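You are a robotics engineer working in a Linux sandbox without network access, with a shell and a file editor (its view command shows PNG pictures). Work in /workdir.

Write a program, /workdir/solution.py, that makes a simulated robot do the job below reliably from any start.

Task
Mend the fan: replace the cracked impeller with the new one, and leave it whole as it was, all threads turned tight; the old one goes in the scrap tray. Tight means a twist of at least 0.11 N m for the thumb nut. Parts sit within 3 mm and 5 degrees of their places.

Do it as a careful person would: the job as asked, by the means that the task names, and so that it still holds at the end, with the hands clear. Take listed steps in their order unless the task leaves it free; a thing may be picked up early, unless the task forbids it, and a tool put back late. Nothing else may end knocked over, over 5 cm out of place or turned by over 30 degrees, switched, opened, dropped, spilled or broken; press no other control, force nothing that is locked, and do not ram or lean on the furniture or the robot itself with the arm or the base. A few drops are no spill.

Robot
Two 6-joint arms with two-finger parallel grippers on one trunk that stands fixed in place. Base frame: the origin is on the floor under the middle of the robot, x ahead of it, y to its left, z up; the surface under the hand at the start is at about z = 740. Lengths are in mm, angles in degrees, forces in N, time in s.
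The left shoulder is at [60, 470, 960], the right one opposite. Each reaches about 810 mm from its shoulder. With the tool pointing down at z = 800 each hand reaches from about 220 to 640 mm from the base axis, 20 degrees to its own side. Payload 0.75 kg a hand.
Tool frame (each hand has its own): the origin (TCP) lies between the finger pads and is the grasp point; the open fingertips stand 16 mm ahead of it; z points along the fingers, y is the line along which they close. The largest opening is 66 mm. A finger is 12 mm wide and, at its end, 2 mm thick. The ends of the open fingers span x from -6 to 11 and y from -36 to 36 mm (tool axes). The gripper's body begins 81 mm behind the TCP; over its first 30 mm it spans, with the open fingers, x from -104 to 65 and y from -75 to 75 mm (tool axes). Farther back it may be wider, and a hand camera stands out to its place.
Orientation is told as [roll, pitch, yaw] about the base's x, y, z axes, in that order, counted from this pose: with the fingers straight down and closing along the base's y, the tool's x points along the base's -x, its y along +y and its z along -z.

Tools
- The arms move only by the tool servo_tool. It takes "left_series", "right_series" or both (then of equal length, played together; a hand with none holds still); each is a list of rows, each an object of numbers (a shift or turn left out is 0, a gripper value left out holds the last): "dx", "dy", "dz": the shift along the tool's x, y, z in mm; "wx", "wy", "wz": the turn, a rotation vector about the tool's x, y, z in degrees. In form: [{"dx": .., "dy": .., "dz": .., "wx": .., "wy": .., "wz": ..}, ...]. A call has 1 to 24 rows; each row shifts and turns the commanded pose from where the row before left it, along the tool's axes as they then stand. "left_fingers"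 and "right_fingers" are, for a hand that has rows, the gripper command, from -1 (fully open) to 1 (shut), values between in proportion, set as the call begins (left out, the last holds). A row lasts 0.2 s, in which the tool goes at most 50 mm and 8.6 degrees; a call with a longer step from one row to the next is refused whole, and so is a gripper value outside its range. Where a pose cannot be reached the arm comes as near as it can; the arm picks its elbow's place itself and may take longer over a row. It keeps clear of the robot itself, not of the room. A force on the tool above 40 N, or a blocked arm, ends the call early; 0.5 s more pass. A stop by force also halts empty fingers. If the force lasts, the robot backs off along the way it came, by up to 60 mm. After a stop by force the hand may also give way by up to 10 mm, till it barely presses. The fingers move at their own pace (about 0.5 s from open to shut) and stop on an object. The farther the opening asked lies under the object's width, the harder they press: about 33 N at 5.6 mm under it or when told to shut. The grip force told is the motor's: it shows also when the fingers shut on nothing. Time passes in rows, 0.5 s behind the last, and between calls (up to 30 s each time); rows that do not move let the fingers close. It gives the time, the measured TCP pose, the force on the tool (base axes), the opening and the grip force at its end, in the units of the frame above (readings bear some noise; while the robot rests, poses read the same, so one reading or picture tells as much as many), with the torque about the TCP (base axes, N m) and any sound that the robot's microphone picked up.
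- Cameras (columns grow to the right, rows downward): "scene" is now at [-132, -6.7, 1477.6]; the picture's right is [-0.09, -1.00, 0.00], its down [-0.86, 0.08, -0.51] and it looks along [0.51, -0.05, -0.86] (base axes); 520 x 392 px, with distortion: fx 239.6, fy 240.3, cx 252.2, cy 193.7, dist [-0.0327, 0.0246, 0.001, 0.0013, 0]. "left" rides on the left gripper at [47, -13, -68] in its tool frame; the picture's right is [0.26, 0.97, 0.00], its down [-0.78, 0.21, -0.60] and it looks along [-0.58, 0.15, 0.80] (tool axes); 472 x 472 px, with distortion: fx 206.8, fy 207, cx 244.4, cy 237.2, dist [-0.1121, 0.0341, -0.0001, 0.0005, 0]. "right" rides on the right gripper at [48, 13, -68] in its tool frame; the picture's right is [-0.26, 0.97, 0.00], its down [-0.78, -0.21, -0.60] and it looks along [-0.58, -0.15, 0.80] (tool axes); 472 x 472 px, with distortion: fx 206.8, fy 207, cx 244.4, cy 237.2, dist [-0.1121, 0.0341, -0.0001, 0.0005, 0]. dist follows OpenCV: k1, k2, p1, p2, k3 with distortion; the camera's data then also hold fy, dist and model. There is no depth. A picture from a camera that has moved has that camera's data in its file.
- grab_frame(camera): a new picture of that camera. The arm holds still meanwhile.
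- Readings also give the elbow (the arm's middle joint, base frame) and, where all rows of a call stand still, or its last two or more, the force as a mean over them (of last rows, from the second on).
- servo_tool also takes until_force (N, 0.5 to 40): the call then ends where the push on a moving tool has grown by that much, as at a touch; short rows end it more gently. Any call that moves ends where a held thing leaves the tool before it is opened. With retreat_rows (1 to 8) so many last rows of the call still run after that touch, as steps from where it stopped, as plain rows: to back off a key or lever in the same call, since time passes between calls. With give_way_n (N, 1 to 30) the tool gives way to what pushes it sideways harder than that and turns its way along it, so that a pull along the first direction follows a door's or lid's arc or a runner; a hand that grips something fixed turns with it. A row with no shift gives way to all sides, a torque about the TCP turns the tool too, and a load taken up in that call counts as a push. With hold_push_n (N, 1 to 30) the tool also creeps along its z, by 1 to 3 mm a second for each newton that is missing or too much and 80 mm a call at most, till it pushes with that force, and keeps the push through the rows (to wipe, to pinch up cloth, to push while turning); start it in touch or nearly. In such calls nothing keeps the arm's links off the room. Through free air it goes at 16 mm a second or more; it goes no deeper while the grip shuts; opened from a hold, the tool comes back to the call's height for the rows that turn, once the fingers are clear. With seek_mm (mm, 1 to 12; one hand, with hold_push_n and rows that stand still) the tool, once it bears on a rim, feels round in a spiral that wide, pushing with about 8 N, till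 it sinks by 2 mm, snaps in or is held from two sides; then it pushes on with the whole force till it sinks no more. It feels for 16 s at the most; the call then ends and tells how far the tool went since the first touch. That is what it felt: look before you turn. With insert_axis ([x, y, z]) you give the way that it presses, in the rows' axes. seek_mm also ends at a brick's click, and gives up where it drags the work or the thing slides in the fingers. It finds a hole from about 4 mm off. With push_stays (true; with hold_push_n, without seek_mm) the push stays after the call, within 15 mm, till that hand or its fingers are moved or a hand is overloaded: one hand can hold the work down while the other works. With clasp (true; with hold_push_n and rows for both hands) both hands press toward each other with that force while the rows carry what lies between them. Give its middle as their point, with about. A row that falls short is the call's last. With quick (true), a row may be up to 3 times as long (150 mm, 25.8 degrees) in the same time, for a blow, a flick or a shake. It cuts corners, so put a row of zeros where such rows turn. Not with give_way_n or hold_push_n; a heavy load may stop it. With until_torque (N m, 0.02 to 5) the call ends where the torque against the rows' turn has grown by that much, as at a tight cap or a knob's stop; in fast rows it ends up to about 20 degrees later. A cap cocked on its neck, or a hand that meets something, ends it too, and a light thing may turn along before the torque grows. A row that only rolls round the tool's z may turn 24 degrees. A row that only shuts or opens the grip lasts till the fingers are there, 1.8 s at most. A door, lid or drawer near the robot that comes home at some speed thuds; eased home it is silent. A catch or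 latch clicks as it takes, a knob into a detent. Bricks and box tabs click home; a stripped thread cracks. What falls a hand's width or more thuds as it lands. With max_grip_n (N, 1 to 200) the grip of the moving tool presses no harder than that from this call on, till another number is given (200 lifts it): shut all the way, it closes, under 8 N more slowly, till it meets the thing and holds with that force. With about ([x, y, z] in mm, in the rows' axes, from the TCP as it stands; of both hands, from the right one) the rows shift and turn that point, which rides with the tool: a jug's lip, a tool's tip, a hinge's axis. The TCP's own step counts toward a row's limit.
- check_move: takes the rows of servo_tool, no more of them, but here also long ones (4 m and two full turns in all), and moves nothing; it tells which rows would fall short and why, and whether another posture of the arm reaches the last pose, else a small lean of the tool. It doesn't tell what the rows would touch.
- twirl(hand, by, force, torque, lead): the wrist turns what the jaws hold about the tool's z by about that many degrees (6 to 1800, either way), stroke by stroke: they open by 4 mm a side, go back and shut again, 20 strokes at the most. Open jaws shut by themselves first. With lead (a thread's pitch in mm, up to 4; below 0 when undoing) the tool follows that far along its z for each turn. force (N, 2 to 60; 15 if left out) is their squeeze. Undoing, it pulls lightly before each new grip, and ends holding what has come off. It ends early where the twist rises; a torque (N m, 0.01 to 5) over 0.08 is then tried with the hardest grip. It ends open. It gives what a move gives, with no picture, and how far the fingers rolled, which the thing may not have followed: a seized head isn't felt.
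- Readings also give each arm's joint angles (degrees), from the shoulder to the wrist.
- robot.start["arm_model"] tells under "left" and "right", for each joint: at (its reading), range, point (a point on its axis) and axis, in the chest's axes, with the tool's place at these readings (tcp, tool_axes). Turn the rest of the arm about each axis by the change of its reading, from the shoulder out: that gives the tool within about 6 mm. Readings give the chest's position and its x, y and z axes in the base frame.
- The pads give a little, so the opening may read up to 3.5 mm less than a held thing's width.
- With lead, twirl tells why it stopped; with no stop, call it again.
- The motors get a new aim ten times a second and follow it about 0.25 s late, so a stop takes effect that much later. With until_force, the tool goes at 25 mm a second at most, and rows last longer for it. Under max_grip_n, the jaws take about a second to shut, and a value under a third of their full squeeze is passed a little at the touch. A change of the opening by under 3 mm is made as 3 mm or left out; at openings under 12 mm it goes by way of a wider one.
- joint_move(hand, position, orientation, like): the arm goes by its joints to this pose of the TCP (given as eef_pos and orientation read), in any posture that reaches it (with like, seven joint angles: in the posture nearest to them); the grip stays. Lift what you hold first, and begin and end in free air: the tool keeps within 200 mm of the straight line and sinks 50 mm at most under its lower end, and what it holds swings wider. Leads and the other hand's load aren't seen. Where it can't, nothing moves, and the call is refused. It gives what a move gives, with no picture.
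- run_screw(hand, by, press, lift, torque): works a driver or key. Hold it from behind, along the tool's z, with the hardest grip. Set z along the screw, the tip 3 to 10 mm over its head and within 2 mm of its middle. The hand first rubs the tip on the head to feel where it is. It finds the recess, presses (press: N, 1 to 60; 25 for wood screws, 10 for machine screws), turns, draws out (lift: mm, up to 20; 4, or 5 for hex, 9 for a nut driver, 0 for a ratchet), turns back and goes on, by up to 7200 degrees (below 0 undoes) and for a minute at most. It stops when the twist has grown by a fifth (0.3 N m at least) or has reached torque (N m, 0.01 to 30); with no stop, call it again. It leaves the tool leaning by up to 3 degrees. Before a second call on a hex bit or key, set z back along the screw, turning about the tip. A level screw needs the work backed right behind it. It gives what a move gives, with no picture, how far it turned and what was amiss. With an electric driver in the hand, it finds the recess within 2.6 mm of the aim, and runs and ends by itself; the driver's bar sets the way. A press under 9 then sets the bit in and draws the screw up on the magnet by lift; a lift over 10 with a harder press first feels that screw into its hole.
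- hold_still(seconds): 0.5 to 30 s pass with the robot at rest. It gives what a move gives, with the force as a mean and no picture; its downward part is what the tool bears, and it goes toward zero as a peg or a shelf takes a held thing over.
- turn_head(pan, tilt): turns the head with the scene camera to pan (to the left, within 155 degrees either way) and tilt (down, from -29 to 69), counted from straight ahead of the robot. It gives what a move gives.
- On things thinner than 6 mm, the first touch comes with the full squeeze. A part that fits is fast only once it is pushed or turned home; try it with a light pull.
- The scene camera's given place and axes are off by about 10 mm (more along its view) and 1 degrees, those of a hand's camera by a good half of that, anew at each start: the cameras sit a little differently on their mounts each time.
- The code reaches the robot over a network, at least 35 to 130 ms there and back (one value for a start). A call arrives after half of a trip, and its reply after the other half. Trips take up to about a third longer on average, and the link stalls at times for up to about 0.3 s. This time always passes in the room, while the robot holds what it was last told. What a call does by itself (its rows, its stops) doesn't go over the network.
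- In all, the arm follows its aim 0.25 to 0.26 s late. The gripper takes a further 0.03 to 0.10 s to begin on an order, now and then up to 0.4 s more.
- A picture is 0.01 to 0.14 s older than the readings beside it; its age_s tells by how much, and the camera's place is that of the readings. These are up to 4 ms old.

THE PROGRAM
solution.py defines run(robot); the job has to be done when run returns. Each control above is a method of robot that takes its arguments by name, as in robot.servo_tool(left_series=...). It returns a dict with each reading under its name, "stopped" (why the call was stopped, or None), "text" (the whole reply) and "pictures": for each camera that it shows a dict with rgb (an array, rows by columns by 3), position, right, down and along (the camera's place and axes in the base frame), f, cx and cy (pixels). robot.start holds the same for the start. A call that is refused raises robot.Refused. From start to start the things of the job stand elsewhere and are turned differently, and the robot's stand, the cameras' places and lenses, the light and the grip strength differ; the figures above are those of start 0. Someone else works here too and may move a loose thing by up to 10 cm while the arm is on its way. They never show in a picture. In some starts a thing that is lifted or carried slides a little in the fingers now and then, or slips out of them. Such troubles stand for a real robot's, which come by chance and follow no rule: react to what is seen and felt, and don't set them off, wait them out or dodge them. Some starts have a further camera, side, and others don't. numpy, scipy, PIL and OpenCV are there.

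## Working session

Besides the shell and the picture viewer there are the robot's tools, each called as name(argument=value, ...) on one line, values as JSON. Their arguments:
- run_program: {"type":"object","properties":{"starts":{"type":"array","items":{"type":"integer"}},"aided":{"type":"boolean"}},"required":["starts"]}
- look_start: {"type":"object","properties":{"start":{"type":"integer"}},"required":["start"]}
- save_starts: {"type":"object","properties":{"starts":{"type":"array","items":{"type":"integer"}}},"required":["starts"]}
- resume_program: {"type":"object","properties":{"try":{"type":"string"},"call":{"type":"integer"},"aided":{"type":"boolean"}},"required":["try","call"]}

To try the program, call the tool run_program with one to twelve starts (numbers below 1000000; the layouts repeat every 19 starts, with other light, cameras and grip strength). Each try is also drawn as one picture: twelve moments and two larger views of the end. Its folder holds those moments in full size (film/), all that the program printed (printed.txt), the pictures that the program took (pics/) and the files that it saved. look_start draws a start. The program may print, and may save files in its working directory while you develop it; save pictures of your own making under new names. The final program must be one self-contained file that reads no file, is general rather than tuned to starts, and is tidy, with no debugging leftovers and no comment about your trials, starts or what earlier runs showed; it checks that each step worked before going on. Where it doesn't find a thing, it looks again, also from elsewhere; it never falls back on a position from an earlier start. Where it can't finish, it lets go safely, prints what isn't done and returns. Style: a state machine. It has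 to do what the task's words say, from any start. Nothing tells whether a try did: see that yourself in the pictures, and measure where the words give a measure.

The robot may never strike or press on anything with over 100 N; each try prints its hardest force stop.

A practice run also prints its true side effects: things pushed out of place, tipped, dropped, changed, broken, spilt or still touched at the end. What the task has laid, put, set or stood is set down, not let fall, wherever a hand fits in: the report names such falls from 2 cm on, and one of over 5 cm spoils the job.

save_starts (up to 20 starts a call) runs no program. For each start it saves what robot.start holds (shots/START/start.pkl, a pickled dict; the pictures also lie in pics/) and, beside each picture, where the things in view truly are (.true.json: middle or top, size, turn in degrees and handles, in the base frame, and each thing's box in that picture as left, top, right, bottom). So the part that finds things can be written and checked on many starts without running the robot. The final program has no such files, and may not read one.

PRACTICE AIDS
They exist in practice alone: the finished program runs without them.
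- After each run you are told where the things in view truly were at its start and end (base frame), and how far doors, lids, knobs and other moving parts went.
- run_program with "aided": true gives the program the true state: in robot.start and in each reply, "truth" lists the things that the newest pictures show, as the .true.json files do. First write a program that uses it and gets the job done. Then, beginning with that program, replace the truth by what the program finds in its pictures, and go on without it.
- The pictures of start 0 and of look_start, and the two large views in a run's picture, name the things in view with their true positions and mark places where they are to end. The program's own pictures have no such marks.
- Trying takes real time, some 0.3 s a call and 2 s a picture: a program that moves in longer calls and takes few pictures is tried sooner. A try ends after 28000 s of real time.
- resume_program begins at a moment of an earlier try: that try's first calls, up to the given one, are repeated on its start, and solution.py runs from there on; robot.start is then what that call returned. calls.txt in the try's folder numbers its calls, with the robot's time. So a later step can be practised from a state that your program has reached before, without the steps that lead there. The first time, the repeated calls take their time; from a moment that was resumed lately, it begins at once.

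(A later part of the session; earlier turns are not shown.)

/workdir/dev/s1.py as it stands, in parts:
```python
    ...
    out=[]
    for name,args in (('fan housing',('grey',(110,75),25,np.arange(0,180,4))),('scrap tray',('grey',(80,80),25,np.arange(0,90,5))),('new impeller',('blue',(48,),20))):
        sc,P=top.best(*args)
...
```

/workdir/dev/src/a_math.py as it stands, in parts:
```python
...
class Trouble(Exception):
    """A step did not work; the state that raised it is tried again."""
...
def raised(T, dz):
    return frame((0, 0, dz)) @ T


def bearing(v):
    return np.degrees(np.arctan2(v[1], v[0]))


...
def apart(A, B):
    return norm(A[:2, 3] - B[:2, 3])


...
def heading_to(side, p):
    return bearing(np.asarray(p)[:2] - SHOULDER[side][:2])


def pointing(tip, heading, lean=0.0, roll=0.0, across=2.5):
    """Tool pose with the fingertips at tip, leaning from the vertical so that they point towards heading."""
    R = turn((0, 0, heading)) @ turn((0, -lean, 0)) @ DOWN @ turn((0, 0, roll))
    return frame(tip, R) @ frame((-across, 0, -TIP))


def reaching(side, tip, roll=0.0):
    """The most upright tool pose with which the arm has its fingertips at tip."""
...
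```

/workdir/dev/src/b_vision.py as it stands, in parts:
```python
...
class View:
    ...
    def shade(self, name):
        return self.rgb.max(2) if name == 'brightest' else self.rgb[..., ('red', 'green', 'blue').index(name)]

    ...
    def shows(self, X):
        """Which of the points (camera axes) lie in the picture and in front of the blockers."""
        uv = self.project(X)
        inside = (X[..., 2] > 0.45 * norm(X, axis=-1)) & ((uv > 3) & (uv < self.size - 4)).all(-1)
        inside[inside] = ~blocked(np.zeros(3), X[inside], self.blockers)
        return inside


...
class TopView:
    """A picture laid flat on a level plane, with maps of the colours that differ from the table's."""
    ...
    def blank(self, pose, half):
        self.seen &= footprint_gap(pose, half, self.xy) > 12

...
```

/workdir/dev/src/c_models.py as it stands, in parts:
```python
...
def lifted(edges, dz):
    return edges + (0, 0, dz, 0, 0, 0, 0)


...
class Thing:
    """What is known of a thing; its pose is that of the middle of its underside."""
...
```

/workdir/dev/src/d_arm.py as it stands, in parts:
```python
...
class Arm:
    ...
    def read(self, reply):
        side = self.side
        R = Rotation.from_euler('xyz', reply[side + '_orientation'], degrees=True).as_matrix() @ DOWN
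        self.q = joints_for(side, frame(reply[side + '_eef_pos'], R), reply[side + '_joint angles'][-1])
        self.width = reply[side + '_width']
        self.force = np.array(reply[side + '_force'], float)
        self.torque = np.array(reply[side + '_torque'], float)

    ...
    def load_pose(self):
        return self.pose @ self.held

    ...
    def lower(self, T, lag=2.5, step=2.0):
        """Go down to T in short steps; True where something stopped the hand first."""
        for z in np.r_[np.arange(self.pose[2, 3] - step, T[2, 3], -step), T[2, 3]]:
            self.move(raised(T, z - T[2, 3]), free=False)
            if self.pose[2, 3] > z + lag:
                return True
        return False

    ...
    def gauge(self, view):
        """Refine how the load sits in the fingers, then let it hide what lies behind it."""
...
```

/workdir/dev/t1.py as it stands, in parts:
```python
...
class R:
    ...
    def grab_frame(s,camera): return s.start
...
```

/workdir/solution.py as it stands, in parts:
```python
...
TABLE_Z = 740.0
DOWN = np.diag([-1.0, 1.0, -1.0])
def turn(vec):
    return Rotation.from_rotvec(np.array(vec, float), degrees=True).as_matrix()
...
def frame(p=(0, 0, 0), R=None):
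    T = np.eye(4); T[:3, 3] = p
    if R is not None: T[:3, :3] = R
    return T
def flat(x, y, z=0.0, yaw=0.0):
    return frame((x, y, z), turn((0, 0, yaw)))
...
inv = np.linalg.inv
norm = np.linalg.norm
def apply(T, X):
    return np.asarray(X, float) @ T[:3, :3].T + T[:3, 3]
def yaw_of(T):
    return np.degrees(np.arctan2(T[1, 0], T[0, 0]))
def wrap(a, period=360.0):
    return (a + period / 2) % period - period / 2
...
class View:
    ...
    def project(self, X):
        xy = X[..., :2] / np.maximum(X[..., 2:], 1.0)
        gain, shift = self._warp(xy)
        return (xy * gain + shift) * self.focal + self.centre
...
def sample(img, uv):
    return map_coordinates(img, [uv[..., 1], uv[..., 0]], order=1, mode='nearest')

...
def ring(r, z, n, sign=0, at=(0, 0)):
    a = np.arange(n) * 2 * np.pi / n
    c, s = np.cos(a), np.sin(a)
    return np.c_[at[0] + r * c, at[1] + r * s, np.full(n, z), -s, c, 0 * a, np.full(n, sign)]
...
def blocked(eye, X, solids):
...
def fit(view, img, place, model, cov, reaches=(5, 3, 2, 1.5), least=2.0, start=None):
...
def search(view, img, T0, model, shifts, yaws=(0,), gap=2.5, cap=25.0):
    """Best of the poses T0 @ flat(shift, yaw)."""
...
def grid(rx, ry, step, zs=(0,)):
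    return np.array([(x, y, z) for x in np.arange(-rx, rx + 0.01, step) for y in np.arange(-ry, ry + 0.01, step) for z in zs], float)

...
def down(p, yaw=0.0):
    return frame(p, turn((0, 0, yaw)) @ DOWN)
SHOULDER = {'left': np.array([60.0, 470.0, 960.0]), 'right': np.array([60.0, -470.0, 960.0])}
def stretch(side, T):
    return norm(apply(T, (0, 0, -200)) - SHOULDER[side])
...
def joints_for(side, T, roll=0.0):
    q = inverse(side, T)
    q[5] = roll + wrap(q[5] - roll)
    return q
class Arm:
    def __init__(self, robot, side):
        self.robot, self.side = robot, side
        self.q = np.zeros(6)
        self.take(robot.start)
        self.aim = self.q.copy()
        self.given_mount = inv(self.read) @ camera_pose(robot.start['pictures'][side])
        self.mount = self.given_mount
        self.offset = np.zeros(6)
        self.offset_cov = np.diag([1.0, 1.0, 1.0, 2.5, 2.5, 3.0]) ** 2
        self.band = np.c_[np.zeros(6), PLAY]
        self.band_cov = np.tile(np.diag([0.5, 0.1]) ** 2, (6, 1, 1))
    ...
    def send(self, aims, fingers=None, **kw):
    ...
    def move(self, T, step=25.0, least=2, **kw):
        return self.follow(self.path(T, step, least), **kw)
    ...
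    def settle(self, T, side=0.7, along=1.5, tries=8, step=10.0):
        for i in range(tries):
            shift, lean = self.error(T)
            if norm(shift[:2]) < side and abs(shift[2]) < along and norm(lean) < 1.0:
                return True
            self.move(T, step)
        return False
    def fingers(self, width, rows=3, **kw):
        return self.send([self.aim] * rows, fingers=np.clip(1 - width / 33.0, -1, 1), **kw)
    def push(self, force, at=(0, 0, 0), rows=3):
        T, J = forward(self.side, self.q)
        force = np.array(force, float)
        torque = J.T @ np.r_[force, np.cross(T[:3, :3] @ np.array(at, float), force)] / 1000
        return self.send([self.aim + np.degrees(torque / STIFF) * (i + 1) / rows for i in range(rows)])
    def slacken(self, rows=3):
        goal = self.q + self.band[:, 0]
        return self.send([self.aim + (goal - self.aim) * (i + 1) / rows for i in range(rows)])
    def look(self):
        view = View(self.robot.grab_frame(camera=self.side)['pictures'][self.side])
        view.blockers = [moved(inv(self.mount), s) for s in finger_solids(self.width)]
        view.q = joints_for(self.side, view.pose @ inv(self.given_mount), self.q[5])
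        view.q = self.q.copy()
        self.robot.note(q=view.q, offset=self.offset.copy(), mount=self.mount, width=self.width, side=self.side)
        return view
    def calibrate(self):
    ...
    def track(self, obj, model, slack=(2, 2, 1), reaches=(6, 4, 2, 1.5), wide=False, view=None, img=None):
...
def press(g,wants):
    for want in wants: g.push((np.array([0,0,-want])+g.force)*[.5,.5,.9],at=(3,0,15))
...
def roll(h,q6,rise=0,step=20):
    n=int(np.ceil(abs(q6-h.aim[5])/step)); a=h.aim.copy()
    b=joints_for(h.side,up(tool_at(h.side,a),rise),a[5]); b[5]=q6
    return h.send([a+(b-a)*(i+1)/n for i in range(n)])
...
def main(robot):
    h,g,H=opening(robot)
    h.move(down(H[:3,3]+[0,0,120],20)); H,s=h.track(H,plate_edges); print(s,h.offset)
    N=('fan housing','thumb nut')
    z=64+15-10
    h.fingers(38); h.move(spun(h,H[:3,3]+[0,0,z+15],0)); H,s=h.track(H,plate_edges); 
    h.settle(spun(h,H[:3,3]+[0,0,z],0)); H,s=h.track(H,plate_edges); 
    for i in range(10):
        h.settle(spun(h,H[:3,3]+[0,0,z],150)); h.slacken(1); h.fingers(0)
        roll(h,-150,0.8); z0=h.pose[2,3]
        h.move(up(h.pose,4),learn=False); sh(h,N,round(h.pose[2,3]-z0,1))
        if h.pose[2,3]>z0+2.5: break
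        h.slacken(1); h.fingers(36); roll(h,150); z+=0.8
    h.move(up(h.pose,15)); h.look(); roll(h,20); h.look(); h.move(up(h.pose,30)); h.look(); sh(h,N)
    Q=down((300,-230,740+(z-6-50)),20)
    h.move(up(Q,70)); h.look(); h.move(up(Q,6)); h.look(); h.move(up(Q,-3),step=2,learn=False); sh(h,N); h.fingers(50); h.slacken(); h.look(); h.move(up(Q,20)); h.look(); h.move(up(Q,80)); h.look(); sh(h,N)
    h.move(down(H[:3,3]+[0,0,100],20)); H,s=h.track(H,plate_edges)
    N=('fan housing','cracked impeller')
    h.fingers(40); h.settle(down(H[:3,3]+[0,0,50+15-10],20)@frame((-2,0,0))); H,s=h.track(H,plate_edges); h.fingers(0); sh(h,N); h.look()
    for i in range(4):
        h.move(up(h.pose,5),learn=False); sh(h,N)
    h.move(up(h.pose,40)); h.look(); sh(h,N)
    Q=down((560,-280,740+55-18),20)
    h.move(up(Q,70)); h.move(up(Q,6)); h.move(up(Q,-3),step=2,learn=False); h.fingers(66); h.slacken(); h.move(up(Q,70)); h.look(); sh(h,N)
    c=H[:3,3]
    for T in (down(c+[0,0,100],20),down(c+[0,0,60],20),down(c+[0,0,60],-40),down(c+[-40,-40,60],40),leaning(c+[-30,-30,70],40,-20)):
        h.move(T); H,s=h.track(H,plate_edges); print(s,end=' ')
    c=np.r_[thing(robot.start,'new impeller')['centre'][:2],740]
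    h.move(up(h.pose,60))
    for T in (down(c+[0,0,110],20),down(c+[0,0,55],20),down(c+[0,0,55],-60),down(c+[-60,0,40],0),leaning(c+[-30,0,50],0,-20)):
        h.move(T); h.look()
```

```bash
cd /workdir/dev/src
cat > e_bench.py <<'E'

# ---------------------------------------------------------------- finding, taking and putting down

CLEAR_Z = TABLE_Z + 120
STAND_X = 200.0
NEAR_HOLD, FAR_HOLD = (60.5, 40.5), (70.0, 52.0)
HOLD_LEAN, HOLD_ROLL = 33.0, 160.0
DIAGONAL = 33.8


class Bench:
    """The two arms, the things on the table, and the handling that all steps share."""

    def __init__(self, robot):
        self.robot = robot
        self.left, self.right = Arm(robot, 'left'), Arm(robot, 'right')
        self.left.other, self.right.other = self.right, self.left
        self.tray = Thing('scrap tray', (80, 80), 25, 'pale', 0.6)
        self.fan = Thing('fan', (110, 75), 89, 'pale', 0.55, closed_fan_edges, 'blue', (), 32, 13)
        self.guard = Thing('guard', (63.5,), 56, 'pale', 0.4, guard_edges, 'blue', GUARD_SOLIDS, 32, 13)
        self.nut = Thing('thumb nut', (13,), 14, 'dark', 0.35, nut_edges, 'brightest', NUT_SOLIDS, 25, 9.5)
        self.old = Thing('cracked impeller', (48,), 32, 'yellow', 0.3, hub_edges, 'red', IMPELLER_SOLIDS, 24, 11)
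        self.new = Thing('new impeller', (48,), 32, 'blue', 0.35, hub_edges, 'blue', IMPELLER_SOLIDS, 24, 11)
        self.things = (self.tray, self.fan, self.guard, self.nut, self.old, self.new)
        self.guard.on_fan = self.nut.on_fan = self.old.on_fan = True
        self.holding = False
        self.scene_error = np.eye(4)

    def on_table(self, but=None):
        return [t for t in self.things
                if t.pose is not None and not t.on_fan and t not in (but, self.left.load, self.right.load)]

    def set_guard(self, on):
        self.guard.on_fan = on
        self.fan.edges, self.fan.top = (closed_fan_edges, 89) if on else (open_fan_edges, 64)

    def seat(self, height):
        return raised(self.fan.pose, height)

    # seeing

    def spot(self, view, camera, thing, within=None):
        """Find a thing roughly by its colour and outline, anywhere or near its last place."""
        top = TopView(view, camera, min(0.7 * thing.top, 12 if thing is self.fan else 20))
        for other in self.on_table(but=thing):
            if thing.colour in ('pale', 'dark') and not (thing is self.tray and other is self.old):
                top.blank(other.pose, np.add(other.half, 0 if len(other.half) == 2 else 6))
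        allowed = top.xy[..., 0] < (700 if thing.colour == 'pale' else 800)
        if within:
            allowed &= norm(top.xy - thing.pose[:2, 3], axis=-1) < within
        period = {self.fan: 180, self.tray: 90}.get(thing, 1)
        score, pose = top.best(thing.colour, thing.half, np.arange(0, period, 5), allowed)
        note(spot=(thing.name, score, pose))
        if score < thing.least_score:
            return False
        yaw = 0.0 if thing.pose is None else yaw_of(thing.pose)
        thing.pose = flat(*pose[:3, 3], yaw + (wrap(yaw_of(pose) - yaw, period) if period > 1 else 0))
        return True

    def survey(self, things):
        """Look for things with the scene camera, the arms out of its way."""
        self.rest(self.right)
        self.rest(self.left)
        for pan, tilt in ((0, 55), (-15, 48), (15, 48)):
            self.robot.turn_head(pan=pan, tilt=tilt)
            view = View(self.robot.grab_frame(camera='scene')['pictures']['scene'])
            things = [t for t in things if not self.spot(view, self.scene_error @ view.pose, t)]
            if not things:
                return
        raise Trouble('the %s is not to be seen' % things[0].name)

    def find(self, arm, thing):
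        """Bring an empty hand over a thing on the table and locate it."""
        for attempt in range(6):
            if attempt == 3:
                self.survey([thing])
            last = thing.pose
            above = last[:3, 3] + (0, 0, thing.top + (150 if thing.edges is None else 70) + 50 * (attempt % 3 == 2))
            self.travel(arm, reaching(arm.side, above, (0, 0, 70)[attempt % 3]), opening=66)
            view = arm.look()
            if self.spot(view, arm.pose @ arm.mount, thing, 170) and apart(last, thing.pose) < 45:
                if thing.edges is None or arm.track(view, thing, 5):
                    return view
        raise Trouble('the %s was not found' % thing.name)

    def watch(self, arm, thing, slack=2.0):
        """Look again at a thing that is close below the hand, and at what the hand holds."""
        view = arm.look()
        if arm.load and not arm.gauge(view):
            raise Trouble('the %s does not sit in the fingers as it should' % arm.load.name)
        if not (arm.track(view, thing, slack) or arm.track(view, thing, 10)):
            raise Trouble('the %s is not where it was' % thing.name)
        return view

    # moving

    def clear_height(self, arm, T):
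        """How high the TCP has to be for the hand and its load to pass over what lies on the way to T."""
        if not arm.load:
            return CLEAR_Z + TIP
        way = np.linspace(arm.load_pose[:2, 3], (T @ arm.held)[:2, 3], 40)
        reach = max(arm.load.half[0], 40) + 20
        top = max([t.top for t in self.on_table() if t.gap(way).min() < reach], default=5)
        return TABLE_Z + top + 10 + arm.pose[2, 3] - arm.load_pose[2, 3]

    def travel(self, arm, T, opening=None):
        """Go to T: up, across and down."""
        if apart(arm.pose, T) > 20:
            z = self.clear_height(arm, T)
            if arm.pose[2, 3] < z - 3:
                arm.move(raised(arm.pose, z - arm.pose[2, 3]), 12)
            if T[2, 3] < z:
                arm.move(raised(T, z - T[2, 3]))
        arm.move(T, 25 if apart(arm.pose, T) > 20 else 12)
        if opening is not None and abs(arm.width - opening) > 3:
            arm.fingers(opening)
        self.check_load(arm)

    def rest(self, arm):
        if arm is self.left:
            self.stop_holding()
        place = SHOULDER[arm.side] * (1, 1.02, 1) + (340, 0, -25)
        if norm(apply(arm.pose, (0, 0, TIP)) - place) > 40:
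            self.travel(arm, pointing(place, 0, 20))

    def check_load(self, arm):
        if arm.load and arm.width < arm.load.width - 7:
            raise Trouble('the %s slipped out of the fingers' % arm.load.name)

    # taking and putting

    def grasp_for(self, side, thing, poses, across=2.5):
        """Lean and tool pose, in the thing's axes, of the most upright grasp that reaches all its poses."""
        tip = apply(poses[0], (0, 0, thing.top - thing.depth))
        for lean in range(0, 46, 2):
            for swing in sorted(range(-50, 51, 10), key=abs):
                grasp = inv(poses[0]) @ pointing(tip, heading_to(side, tip) + swing, lean, 0, across)
                if all(stretch(side, raised(pose, dz) @ grasp) < EASY_STRETCH for pose in poses for dz in (0, 30)):
                    return lean, grasp
        return 90, None

    def grip(self, arm, thing, grasp, height=None):
        """Shut the fingers on a thing on the table, or on a part of the fan that sits at that height."""
        if grasp is None:
            raise Trouble('the %s is out of reach' % thing.name)

        def target():
            return (thing.pose if height is None else self.seat(height)) @ grasp
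        seen = thing if height is None else self.fan
        self.travel(arm, raised(target(), thing.depth + 22), opening=thing.width + 20)
        self.watch(arm, seen, 3)
        arm.settle(raised(target(), thing.depth + 6), across=1.5, along=3)
        if arm.lower(raised(target(), 1), lag=3.5, step=6):
            raise Trouble('the fingers landed on something at the %s' % thing.name)
        self.watch(arm, seen, 1 if height is not None else 0)
        arm.settle(target(), along=1.2)
        thing.pose = target() @ inv(grasp)
        self.shut_on(arm, thing)

    def shut_on(self, arm, thing):
        arm.fingers(0)
        if not thing.width - 5 < arm.width < thing.width + 2:
            raise Trouble('the fingers did not get hold of the %s' % thing.name)

    def carry(self, arm, thing):
        """From here on the gripped thing rides with the hand."""
        held = inv(arm.pose) @ thing.pose
        arm.load, arm.held = thing, frame((0, -apply(held, (0, 0, thing.top - thing.depth / 2))[1], 0)) @ held
        thing.on_fan = False

    def pick_up(self, arm, thing, grasp):
        self.grip(arm, thing, grasp)
        self.carry(arm, thing)
        arm.move(raised(arm.pose, 16), 4, free=False)
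        self.check_load(arm)

    def facing(self, arm, source, p):
        """The pose at p for a round thing, turned as far as the arm swings from source to there."""
        swing = heading_to(arm.side, p) - heading_to(arm.side, source[:3, 3])
        return flat(*p, yaw_of(source) + swing)

    def put_down(self, arm, pose):
        """Set the load down at pose and let go."""
        self.travel(arm, raised(pose, 14) @ inv(arm.held))
        arm.settle(raised(pose, 10) @ inv(arm.held), across=1.5, along=3, tries=4)
        landed = arm.lower(raised(pose, -15) @ inv(arm.held))
        self.check_load(arm)
        if not landed:
            raise Trouble('the %s found nothing to stand on' % arm.load.name)
        self.let_go(arm)

    def let_go(self, arm):
        """Open the fingers where they are and lift them clear."""
        load = arm.load
        if load:
            load.pose = flat(*arm.load_pose[:2, 3], TABLE_Z, yaw_of(arm.load_pose))
        arm.load = None
        arm.slacken()
        arm.fingers(min(arm.width + 18, 66))
        arm.slacken()
        arm.move(raised(arm.pose, 35), 8, free=False)

    def free_spot(self, arm, thing, near):
        """A place on the table for a round thing, well within the arm's reach and clear of the others."""
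        xy = grid(600, 10)[:, :2]
        reach = norm(xy - SHOULDER[arm.side][:2], axis=1)
        room = np.min([t.gap(xy) for t in self.on_table(but=thing)] + [xy[:, 0] - STAND_X, 720 - xy[:, 0], 620 - abs(xy[:, 1])], 0)
        cost = norm(xy - near[:2, 3], axis=1) + 12 * np.maximum(max(thing.half[0], 30) + 55 - room, 0)
        cost += 20 * np.maximum(abs(reach - 440) - 100, 0)
        return np.r_[xy[cost.argmin()], TABLE_Z]

    def park(self, arm):
        here = arm.load_pose
        self.put_down(arm, self.facing(arm, here, self.free_spot(arm, arm.load, here)))

    # holding the housing down

    def hold_pose(self, corner):
        """The left hand's pose for pressing on the plate, on the diagonal that points to its shoulder."""
        to_shoulder = apply(inv(self.fan.pose), SHOULDER['left'])
        tip = apply(self.fan.pose, (*(np.sign(to_shoulder[:2]) * corner), PLATE_TOP + 3))
        return pointing(tip, heading_to('left', tip), HOLD_LEAN, HOLD_ROLL, 3.3)

    def hold_fan(self, corner, newtons):
        """Press the housing onto the table with the left fingertips."""
        arm = self.left

        def backed_off(distance):
            return self.hold_pose(corner) @ frame((0, 0, -distance))
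        if self.holding:
            arm.slacken()
            arm.move(arm.pose @ frame((0, 0, -15)), 5, free=False)
        else:
            self.travel(arm, raised(self.hold_pose(corner), 115), opening=0)
            self.watch(arm, self.fan, 6)
            arm.move(backed_off(50), 12)
        self.holding = True
        arm.move(backed_off(14), 8)
        arm.settle(raised(self.hold_pose(corner), 8), across=1.5, along=3, tries=5)
        landed = arm.lower(raised(self.hold_pose(corner), -12), lag=3.0, step=3.0)
        if not landed or abs(arm.pose[2, 3] - self.hold_pose(corner)[2, 3]) > 7 or not arm.press(newtons):
            raise Trouble('the left hand does not bear on the plate')

    def stop_holding(self):
        if self.holding:
            self.holding = False
            self.left.slacken()
            self.left.move(self.left.pose @ frame((0, 0, -60)), 10, free=False)

E
cat > f_job.py <<'E'

# ---------------------------------------------------------------- the job

STROKE = 150.0
TIGHT = 0.19
OFFSETS = [(0.0, 0.0)] + [(r * np.cos(a), r * np.sin(a)) for r, n in ((1.5, 6), (3.0, 8)) for a in np.arange(n) * 2 * np.pi / n]


class Job(Bench):
    """The states of the job. Each checks its own result and returns the next state."""

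    def __init__(self, robot):
        super().__init__(robot)
        self.home = None
        self.calibrated = set()

    def look_around(self):
        for arm in (self.left, self.right):
            if arm not in self.calibrated:
                if not arm.calibrate():
                    self.travel(arm, reaching(arm.side, SHOULDER[arm.side] * (1, 0.6, 1) + (380, 0, -30)), opening=66)
                    if not arm.calibrate():
                        raise Trouble('the %s camera does not show its fingers' % arm.side)
                self.calibrated.add(arm)
        self.survey([self.tray, self.fan, self.new])
        return self.bring_fan_in

    # the fan is moved to where both hands can work on it, and back at the end

    def nearer_arm(self, *poses):
        return min((self.right, self.left), key=lambda arm: max(stretch(arm.side, pose @ frame(R=DOWN)) for pose in poses))

    def work_place(self):
        """The pose for the fan that suits both arms best and can be reached without touching its neighbours."""
        fan, (hx, hy) = self.fan.pose, self.fan.half
        rim = np.array([(x, y, 0) for x in np.linspace(-hx, hx, 9) for y in np.linspace(-hy, hy, 7) if abs(x) == hx or abs(y) == hy])
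        xy = np.vstack([fan[:2, 3], grid(150, 10)[:, :2] + (400, -60)])
        to_left = SHOULDER['left'][:2] - xy

        def room(shift, yaw):
            points = apply(fan @ flat(0, 0, 0, yaw), rim)[None, :, :2] + shift[:, None]
            return np.min([t.gap(points) for t in self.on_table(but=self.fan)] + [points[..., 0] - STAND_X], 0).min(1)
        shifts = xy - fan[:2, 3]
        room_now = min(room(shifts[:1], 0)[0], 30)
        base = 0.02 * norm(shifts, axis=1) + 0.3 * np.maximum(norm(to_left, axis=1) - 635, 0)
        base += 0.4 * np.maximum(norm(SHOULDER['right'][:2] - xy, axis=1) - 540, 0)
        best = (np.inf, fan)
        for yaw in range(-60, 61, 6):
            skew = abs(abs(wrap(bearing(to_left.T) - yaw_of(fan) - yaw, 180)) - DIAGONAL)
            cost = base + 0.05 * abs(yaw) + 0.6 * np.maximum(skew - 10, 0) + 0.3 * np.maximum(35 - room(shifts, yaw), 0)
            cost += sum(2 * np.maximum(room_now - 3 - room(t * shifts, t * yaw), 0) for t in (0.25, 0.5, 0.75, 1))
            cost[0] -= 5 * (yaw == 0)
            if cost.min() < best[0]:
                best = (cost.min(), flat(*xy[cost.argmin()], TABLE_Z, yaw_of(fan) + yaw))
        return best[1]

    def shift_fan(self, arm, goal):
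        """Carry the closed fan by its knob, just above the table."""
        self.pick_up(arm, self.fan, self.grasp_for(arm.side, self.fan, [self.fan.pose, goal])[1])
        arm.move(raised(goal, 14) @ inv(arm.held), 12)
        self.put_down(arm, goal)
        self.find(arm, self.fan)

    def fan_is_at(self, goal, distance, angle):
        return apart(self.fan.pose, goal) < distance and abs(wrap(yaw_of(self.fan.pose) - yaw_of(goal))) < angle

    def bring_fan_in(self):
        seen, arm = self.fan.pose, self.nearer_arm(self.fan.pose)
        self.rest(arm.other)
        self.find(arm, self.fan)
        if self.home is None and apart(seen, self.fan.pose) < 35:
            self.scene_error = frame(self.fan.pose[:3, 3] - seen[:3, 3])
            for thing in (self.tray, self.new):
                thing.pose = self.scene_error @ thing.pose
        if self.home is None:
            self.home = self.fan.pose
        goal = self.work_place()
        note(work=goal)
        if not self.fan_is_at(goal, 1, 1):
            if self.nearer_arm(self.fan.pose, goal) is not arm:
                self.rest(arm)
                arm = arm.other
                self.find(arm, self.fan)
            self.shift_fan(arm, goal)
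            if not self.fan_is_at(goal, 15, 8):
                raise Trouble('the fan did not get to the work place')
        return self.pull_guard

    def put_fan_back(self):
        for _ in range(3):
            if self.fan_is_at(self.home, 4, 3):
                break
            arm = self.nearer_arm(self.fan.pose, self.home)
            self.rest(arm.other)
            self.find(arm, self.fan)
            self.shift_fan(arm, self.home)
        if not self.fan_is_at(self.home, 20, 10):
            raise Trouble('the fan is not back in its place')
        return self.stand_clear

    def stand_clear(self):
        self.rest(self.right)
        self.rest(self.left)

    # the guard

    def pull_guard(self):
        arm, guard = self.right, self.guard
        if not guard.on_fan:
            return self.undo_nut
        self.rest(arm)
        self.hold_fan(NEAR_HOLD, 28)
        away = heading_to('left', self.fan.pose[:3, 3])
        grasp = pointing((0, 0, guard.top - guard.depth), away + 20 - yaw_of(self.fan.pose))
        self.travel(arm, raised(self.seat(GUARD_SEAT) @ grasp, 80), opening=66)
        self.watch(arm, self.fan, 5)
        self.grip(arm, guard, grasp, GUARD_SEAT)
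        start, arm.heard = arm.pose, ''
        held = inv(start) @ guard.pose
        for _ in range(16):
            pull = -arm.force[2]
            if 'pop' in arm.heard or arm.pose[2, 3] > start[2, 3] + 12 or pull > 34:
                break
            sideways = 1.5 * (pull > 12) * np.array([np.cos(np.radians(away)), np.sin(np.radians(away))])
            arm.push((*sideways, 3.5))
            note(pull=-arm.force[2])
            if self.left.force[2] > 33:
                self.left.press(28)
        if abs(arm.force[2]) > 8 or arm.pose[2, 3] < start[2, 3] + 5:
            raise Trouble('the guard does not come off')
        guard.pose = arm.pose @ held
        self.carry(arm, guard)
        self.set_guard(False)
        arm.move(raised(start, 44), 8)
        self.check_load(arm)
        self.park(arm)
        return self.undo_nut

    def spoke_turn(self, view, T):
        """How far the guard at T (camera axes) is turned from its assumed pose, from its twelve spokes."""
        wave = 0
        for r, z in ((32, 33), (46, 28)):
            points = ring(r, z, 360)[:, :3]
            X = apply(T, points)
            light = sample(view.shade('blue'), view.project(X))
            light -= gaussian_filter1d(light, 15, mode='wrap')
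            shown = view.shows(X) & ~blocked(inv(T)[:3, 3], points, GUARD_SOLIDS[1:])
            wave += (light * shown * np.exp(12j * np.radians(np.arange(360)))).sum()
        return np.degrees(np.angle(wave)) / 12

    def fit_guard(self):
        arm, guard = self.right, self.guard
        self.rest(self.left)
        if not guard.on_fan:
            view = self.find(arm, guard)
            guard.pose = guard.pose @ flat(0, 0, 0, self.spoke_turn(view, inv(arm.pose @ arm.mount) @ guard.pose))
            self.fetch(guard)
            self.hover(72)
            self.line_up(SHROUD_TOP + 8)
            self.insert(SHROUD_TOP + 4, GUARD_SEAT + 4.5)
            arm.heard = ''
            for newtons in (12, 20, 28, 34):
                arm.press(newtons, (0, 0, 0))
                note(pushed=(arm.force[2], self.load_height(), arm.heard))
                if 'click' in arm.heard:
                    break
            self.let_go(arm)
            self.set_guard(True)
        self.find(arm, self.fan)
        return self.put_fan_back

    # lining a part up with the shaft

    def fetch(self, thing, across=2.5):
        """Pick up a thing just found, with the right hand upright; a far one is first brought nearer."""
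        arm = self.right
        lean, grasp = self.grasp_for('right', thing, [thing.pose], across)
        if lean > 4:
            self.pick_up(arm, thing, grasp)
            self.park(arm)
            self.find(arm, thing)
            lean, grasp = self.grasp_for('right', thing, [thing.pose], across)
        self.pick_up(arm, thing, grasp)

    def load_height(self):
        return self.right.load_pose[2, 3] - TABLE_Z

    def over_shaft(self, height, offset=(0, 0)):
        """The right hand's pose with its load level over the shaft, its underside at that height."""
        arm = self.right
        yaw = yaw_of(self.fan.pose if arm.load is self.guard else arm.load_pose)
        return flat(*(self.fan.pose[:2, 3] + offset), TABLE_Z + height, yaw) @ inv(arm.held)

    def hover(self, height):
        arm = self.right
        above = self.facing(arm, arm.load_pose, self.seat(height)[:3, 3]) @ inv(arm.held)
        self.travel(arm, self.over_shaft(height) if arm.load is self.guard else above)
        self.watch(arm, self.fan, 4)

    def line_up(self, height):
        arm = self.right
        arm.settle(self.over_shaft(height), across=1.5, point=arm.held[:3, 3])
        self.watch(arm, self.fan, 1)

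    def insert(self, above, inside):
        """Lower the load from the height above until it is under the height inside, trying round about."""
        arm = self.right
        for offset in OFFSETS:
            arm.settle(self.over_shaft(above, offset), across=0.6, point=arm.held[:3, 3])
            arm.lower(self.over_shaft(inside - 4, offset), lag=3.0)
            self.check_load(arm)
            note(insert=(offset, self.load_height()))
            if self.load_height() < inside:
                return offset
            arm.move(self.over_shaft(above, offset), 4, free=False)
        raise Trouble('the %s does not go on' % arm.load.name)

    # the impellers

    def scrap_old(self):
        arm, old, tray = self.left, self.old, self.tray
        self.stop_holding()
        self.rest(self.right)
        self.find(arm, tray)
        self.find(arm, self.fan if old.on_fan else old)
        source = self.seat(IMPELLER_SEAT) if old.on_fan else old.pose
        goal = self.facing(arm, source, tray.pose[:3, 3] + (0, 0, 4))
        grasp = self.grasp_for('left', old, [source, goal])[1]
        if old.on_fan:
            self.grip(arm, old, grasp, IMPELLER_SEAT)
            self.carry(arm, old)
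            arm.move(raised(arm.pose, SHAFT_TOP - IMPELLER_SEAT + 12), 4, free=False)
            self.watch(arm, self.fan, 3)
        else:
            self.pick_up(arm, old, grasp)
        self.put_down(arm, goal)
        view = self.find(arm, tray)
        if not self.spot(view, arm.pose @ arm.mount, old, 120) or tray.gap(old.pose[:2, 3]) > -45:
            raise Trouble('the cracked impeller is not in the tray')
        return self.fit_new

    def fit_new(self):
        arm, new = self.right, self.new
        self.rest(self.left)
        self.find(arm, new)
        self.fetch(new)
        self.hover(SHAFT_TOP + 14)
        self.line_up(SHAFT_TOP + 6)
        offset = self.insert(SHAFT_TOP + 4, SHAFT_TOP - 7)
        arm.lower(self.over_shaft(IMPELLER_SEAT - 8, offset), lag=3.5, step=3.0)
        note(down=self.load_height())
        self.let_go(arm)
        new.on_fan = True
        height = self.height_on_shaft(self.watch(arm, self.fan, 3), new, IMPELLER_SEAT)
        if height is None or height > IMPELLER_SEAT + 3:
            raise Trouble('the new impeller is not down on its seat')
        return self.do_up_nut

    def height_on_shaft(self, view, thing, about):
        """The height at which the right camera sees a part on the shaft, or None."""
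        img = view.shade(thing.shade)
        T = inv(self.right.pose @ self.right.mount) @ self.seat(about)
        rough = search(view, img, T, thing.edges, grid(0, 1, np.arange(-8, 12, 0.5)))
        x, _, share = fit(view, img, lambda x: T @ frame(x), thing.edges, np.diag([0.4, 0.4, 5.0]) ** 2, rough[:3, 3], (2, 1.5))
        note(height=(thing.name, share, x + (0, 0, about)))
        return about + x[2] if share > 0.4 else None

    # the nut

    def nut_pose(self, height, roll):
        """The right hand upright on the shaft's axis, round the nut at that height, with its last joint at roll."""
        tip = self.seat(height + self.nut.top - self.nut.depth)[:3, 3]
        T = pointing(tip, heading_to('right', tip), across=0)
        return T @ frame(R=turn((0, 0, roll - joints_for('right', T)[5])))

    def reach_round_nut(self, roll):
        """Bring the open right fingers round the nut on the shaft; gives the nut's height."""
        arm = self.right
        self.travel(arm, self.nut_pose(NUT_SEAT + 60, roll), opening=40)
        self.watch(arm, self.fan, 5)
        arm.settle(self.nut_pose(NUT_SEAT + 22, roll), across=1.5, along=3)
        height = self.height_on_shaft(self.watch(arm, self.fan, 1), self.nut, NUT_SEAT + 3)
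        if height is None:
            raise Trouble('the nut is not on the shaft')
        if arm.lower(self.nut_pose(height + 1, roll), lag=3.5, step=6):
            raise Trouble('the fingers landed on something at the nut')
        return height

    def regrip_nut(self, height, roll):
        """Take a new grip on the nut with the last joint at roll; gives the nut's height."""
        arm = self.right
        if arm.width < 32:
            arm.slacken()
            arm.fingers(40)
            arm.slacken()
        arm.roll(roll)
        seen = self.height_on_shaft(self.watch(arm, self.fan, 1), self.nut, height)
        if seen is None:
            raise Trouble('the nut is not on the shaft')
        height = max(seen, NUT_SEAT)
        arm.settle(self.nut_pose(height, roll), across=0.9)
        self.shut_on(arm, self.nut)
        return height

    def nut_is_free(self):
        """Pull lightly at the gripped nut; a free one is left lifted."""
        arm = self.right
        start = arm.pose
        for rise in (2, 4, 6, 8):
            arm.move(raised(start, rise), free=False)
            note(rise=(rise, arm.pose[2, 3] - start[2, 3], arm.force[2]))
            if arm.force[2] < -6:
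                arm.move(start, free=False)
                return False
        return True

    def undo_nut(self):
        arm, nut = self.right, self.nut
        if not nut.on_fan:
            return self.scrap_old
        self.hold_fan(FAR_HOLD, 26)
        height = self.reach_round_nut(STROKE)
        for _ in range(16):
            height = self.regrip_nut(height, STROKE)
            arm.roll(-STROKE)
            nut.pose = self.seat(height)
            self.carry(arm, nut)
            arm.load, nut.on_fan = None, True
            if height > SHAFT_TOP - 3.5 and self.nut_is_free():
                arm.load, nut.on_fan = nut, False
                arm.move(raised(arm.pose, 8), 8)
                arm.roll(0)
                self.watch(arm, self.fan, 2)
                self.park(arm)
                return self.scrap_old
        raise Trouble('the nut does not come off')

    def start_nut(self):
        """Set the nut on the shaft and turn it until the thread holds it."""
        arm, nut = self.right, self.nut
        self.find(arm, nut)
        self.fetch(nut, across=0)
        self.hover(SHAFT_TOP + 16)
        for offset in OFFSETS[:7]:
            arm.roll(-STROKE)
            self.line_up(SHAFT_TOP + 6)
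            arm.settle(self.over_shaft(SHAFT_TOP + 3.5, offset), across=0.6, point=arm.held[:3, 3])
            arm.lower(self.over_shaft(SHAFT_TOP - 8, offset), lag=2.0, step=1.5)
            note(insert=(offset, self.load_height()))
            arm.roll(STROKE, 12)
            self.check_load(arm)
            if not self.nut_is_free():
                arm.load, nut.on_fan = None, True
                return
        raise Trouble('the nut does not take the thread')

    def twist_on_nut(self):
        arm, readings = self.right, []
        for _ in range(3):
            arm.send([arm.aim])
            readings.append(arm.torque[2])
        note(twist=(np.mean(readings), arm.aim[5] - arm.q[5], arm.q[5]))
        return np.mean(readings)

    def tighten(self):
        """Turn on in small steps; True when the nut is tight."""
        arm = self.right
        self.left.press(24)
        while arm.aim[5] < STROKE + 15:
            twist_now = self.twist_on_nut()
            if twist_now > TIGHT:
                return True
            arm.roll(arm.aim[5] + (3 if twist_now > 0.06 else 8), 4)
        return False

    def do_up_nut(self):
        arm = self.right
        self.rest(arm)
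        self.hold_fan(FAR_HOLD, 26)
        if self.nut.on_fan:
            height = self.reach_round_nut(-STROKE)
        else:
            self.start_nut()
            height = SHAFT_TOP - 1
        for _ in range(16):
            height = self.regrip_nut(height, -STROKE)
            try:
                arm.roll(STROKE - 20, 8, until_torque=0.07)
                seated = self.twist_on_nut() > 0.08
            except Stopped:
                seated = True
            if seated and self.tighten():
                arm.roll(arm.aim[5] - 1.5)
                self.let_go(arm)
                height = self.height_on_shaft(self.watch(arm, self.fan, 2), self.nut, NUT_SEAT)
                if height is None or height > NUT_SEAT + 2.5:
                    raise Trouble('the nut is tight but not down on the impeller')
                self.stop_holding()
                return self.fit_guard
        raise Trouble('the nut does not get tight')

    # after trouble

    def recover(self):
        """Put down what is held, and bring both hands off the work."""
        for arm in (self.right, self.left):
            if arm.load and arm.width > arm.load.width - 7:
                self.park(arm)
            elif arm is self.left and self.holding:
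                self.stop_holding()
            elif arm.load or arm.pose[2, 3] < CLEAR_Z:
                self.let_go(arm)


def run(robot):
    job = Job(robot)
    state, failures = job.look_around, 0
    while state:
        try:
            note(state=state.__name__)
            state, failures = state(), 0
        except (Trouble, robot.Refused) as trouble:
            print('%s: %s' % (state.__name__, trouble))
            note(trouble=str(trouble))
            failures += 1
            job.recover()
            if failures == 4:
                print('not done: %s and what follows' % state.__name__)
                return
E
cat > ../wrap.py <<'E'

import pickle, time, traceback
_LOG = []
def note(**kw):
    if _LOG: _LOG[-1][3].setdefault('n', []).append(kw)
    if 'trouble' in kw:
        print('   at call', len(_LOG) - 1)
        if sum('trouble' in k for e in _LOG for k in e[3].get('n', [])) >= MAX_TROUBLE: raise SystemExit
    if kw.get('state') == STOP_AT: raise SystemExit
class Logged:
    def __init__(self, robot):
        self.r = robot; self.start = robot.start; self.Refused = robot.Refused; _LOG.clear(); _LOG.append(('start', {}, robot.start, {}))
    def __getattr__(self, name):
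        def call(**kw):
            x = getattr(self.r, name)(**kw); _LOG.append((name, kw, x, {})); return x
        return call
_run = run
def run(robot):
    t0 = time.time()
    try: _run(Logged(robot))
    except SystemExit: pass
    except Exception: print(traceback.format_exc()[-700:])
    finally:
        pickle.dump(_LOG, open('log.pkl', 'wb')); print('real', round(time.time() - t0))
E
cat > ../build.sh <<'E'
#!/bin/bash
# build.sh [max_trouble] [stop_state] [extra file]
cd /workdir/dev; (cat src/*.py; echo "MAX_TROUBLE=${1:-99}; STOP_AT='${2:-none}'"; cat ${3:-/dev/null} wrap.py) > ../solution.py; cat src/*.py > all.py; echo "def note(**kw): pass" >> all.py; python3 -c "import ast;ast.parse(open('/workdir/solution.py').read())"; python3 -m pyflakes all.py 2>/dev/null
E
chmod +x ../build.sh; ../build.sh 1
cat > ../lg.py <<'E'
import sys,pickle,glob
exec(open('/workdir/dev/all.py').read())
np.set_printoptions(precision=1,suppress=True,linewidth=200)
def load(run): return pickle.load(open(glob.glob(f'/workdir/runs/{run}/log.pkl')[0],'rb'))
def fmt(v):
    if isinstance(v,np.ndarray) and v.shape==(4,4): return f"({v[0,3]:.1f} {v[1,3]:.1f} {v[2,3]:.1f} y{yaw_of(v):.1f})"
    if isinstance(v,(float,np.floating)): return f"{v:.2f}"
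    if isinstance(v,(tuple,list)): return '('+' '.join(map(fmt,v))+')'
    return str(v)
HIDE={'fit','q','offset','mount','width','side','goal','pose','trail','x','name'}
def truth(r,names): return ' '.join(f"{t['name'][-5:]}:{','.join(str(int(c)) for c in t['centre'])},y{int(t['yaw'])},t{t['tilt']}" for t in r.get('truth',[]) if any(n in t['name'] for n in names))
if __name__=='__main__':
    L=load(sys.argv[1]); a,b=int(sys.argv[2]),int(sys.argv[3]); mode=sys.argv[4] if len(sys.argv)>4 else 'n'; names=sys.argv[5:]
    for i,(name,kw,r,nt) in enumerate(L):
        if not a<=i<=b: continue
        notes=' '.join(f'{k}={fmt(v)}' for d in nt.get('n',[]) for k,v in d.items() if k not in HIDE or (k in('goal','pose') and 'a' in mode) or (k in ('x',) and 'x' in mode))
        heard=' '.join(l for l in r.get('text','').split('\n') if l.startswith('heard')); stop=(r.get('stopped') or '')[:110]
        if name=='servo_tool':
            s='left' if 'left_series' in kw else 'right'
            if 'a' in mode or notes or heard or stop: print(i,s[0]+str(len(kw[s+'_series'])),*([np.array(r[s+'_eef_pos'])] if 'pose=' not in notes and 'a' in mode else []),f"F{np.array(r[s+'_force'])} w{r[s+'_width']}",notes,heard,stop,truth(r,names))
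        elif notes: print(i,kw.get('camera',name)[0].upper(),notes,truth(r,names))
E
```

```text
(no output)
```

run_program(starts=[0], aided=true)

```text
start 0: the program ran to its end; ended at 492 s after 271 calls; force stops 0; side effects: fan wheel is still touched; picture: runs/016_start0/film.png
truly, at the start (base frame, mm): fan housing middle [441.0, -162.0, 768.0], turned -146.0 degrees; new impeller middle [499.0, -401.0, 756.0], turned -47.0 degrees; thumb nut middle [441.0, -162.0, 797.0], turned -146.0 degrees; fan guard middle [441.0, -162.0, 801.0], turned -146.0 degrees; cracked impeller middle [440.0, -163.0, 774.0], turned -146.0 degrees; fan scrap top [470.0, 188.0, 744.0], turned -116.0 degrees; scrap tray middle [470.0, 188.0, 752.0], turned -116.0 degrees
truly, at the end (base frame, mm): fan housing middle [405.0, -64.0, 768.0], turned 168.0 degrees; new impeller middle [414.0, -53.0, 827.0], turned -7.0 degrees; thumb nut middle [538.0, -236.0, 747.0], turned -66.0 degrees; fan guard middle [377.0, -250.0, 768.0], turned 156.0 degrees; cracked impeller middle [462.0, 179.0, 760.0], turned -172.0 degrees; fan scrap top [470.0, 188.0, 744.0], turned -116.0 degrees; scrap tray middle [470.0, 188.0, 752.0], turned -116.0 degrees
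fit_new: the fan is not where it was
   at call 271
real 391
```

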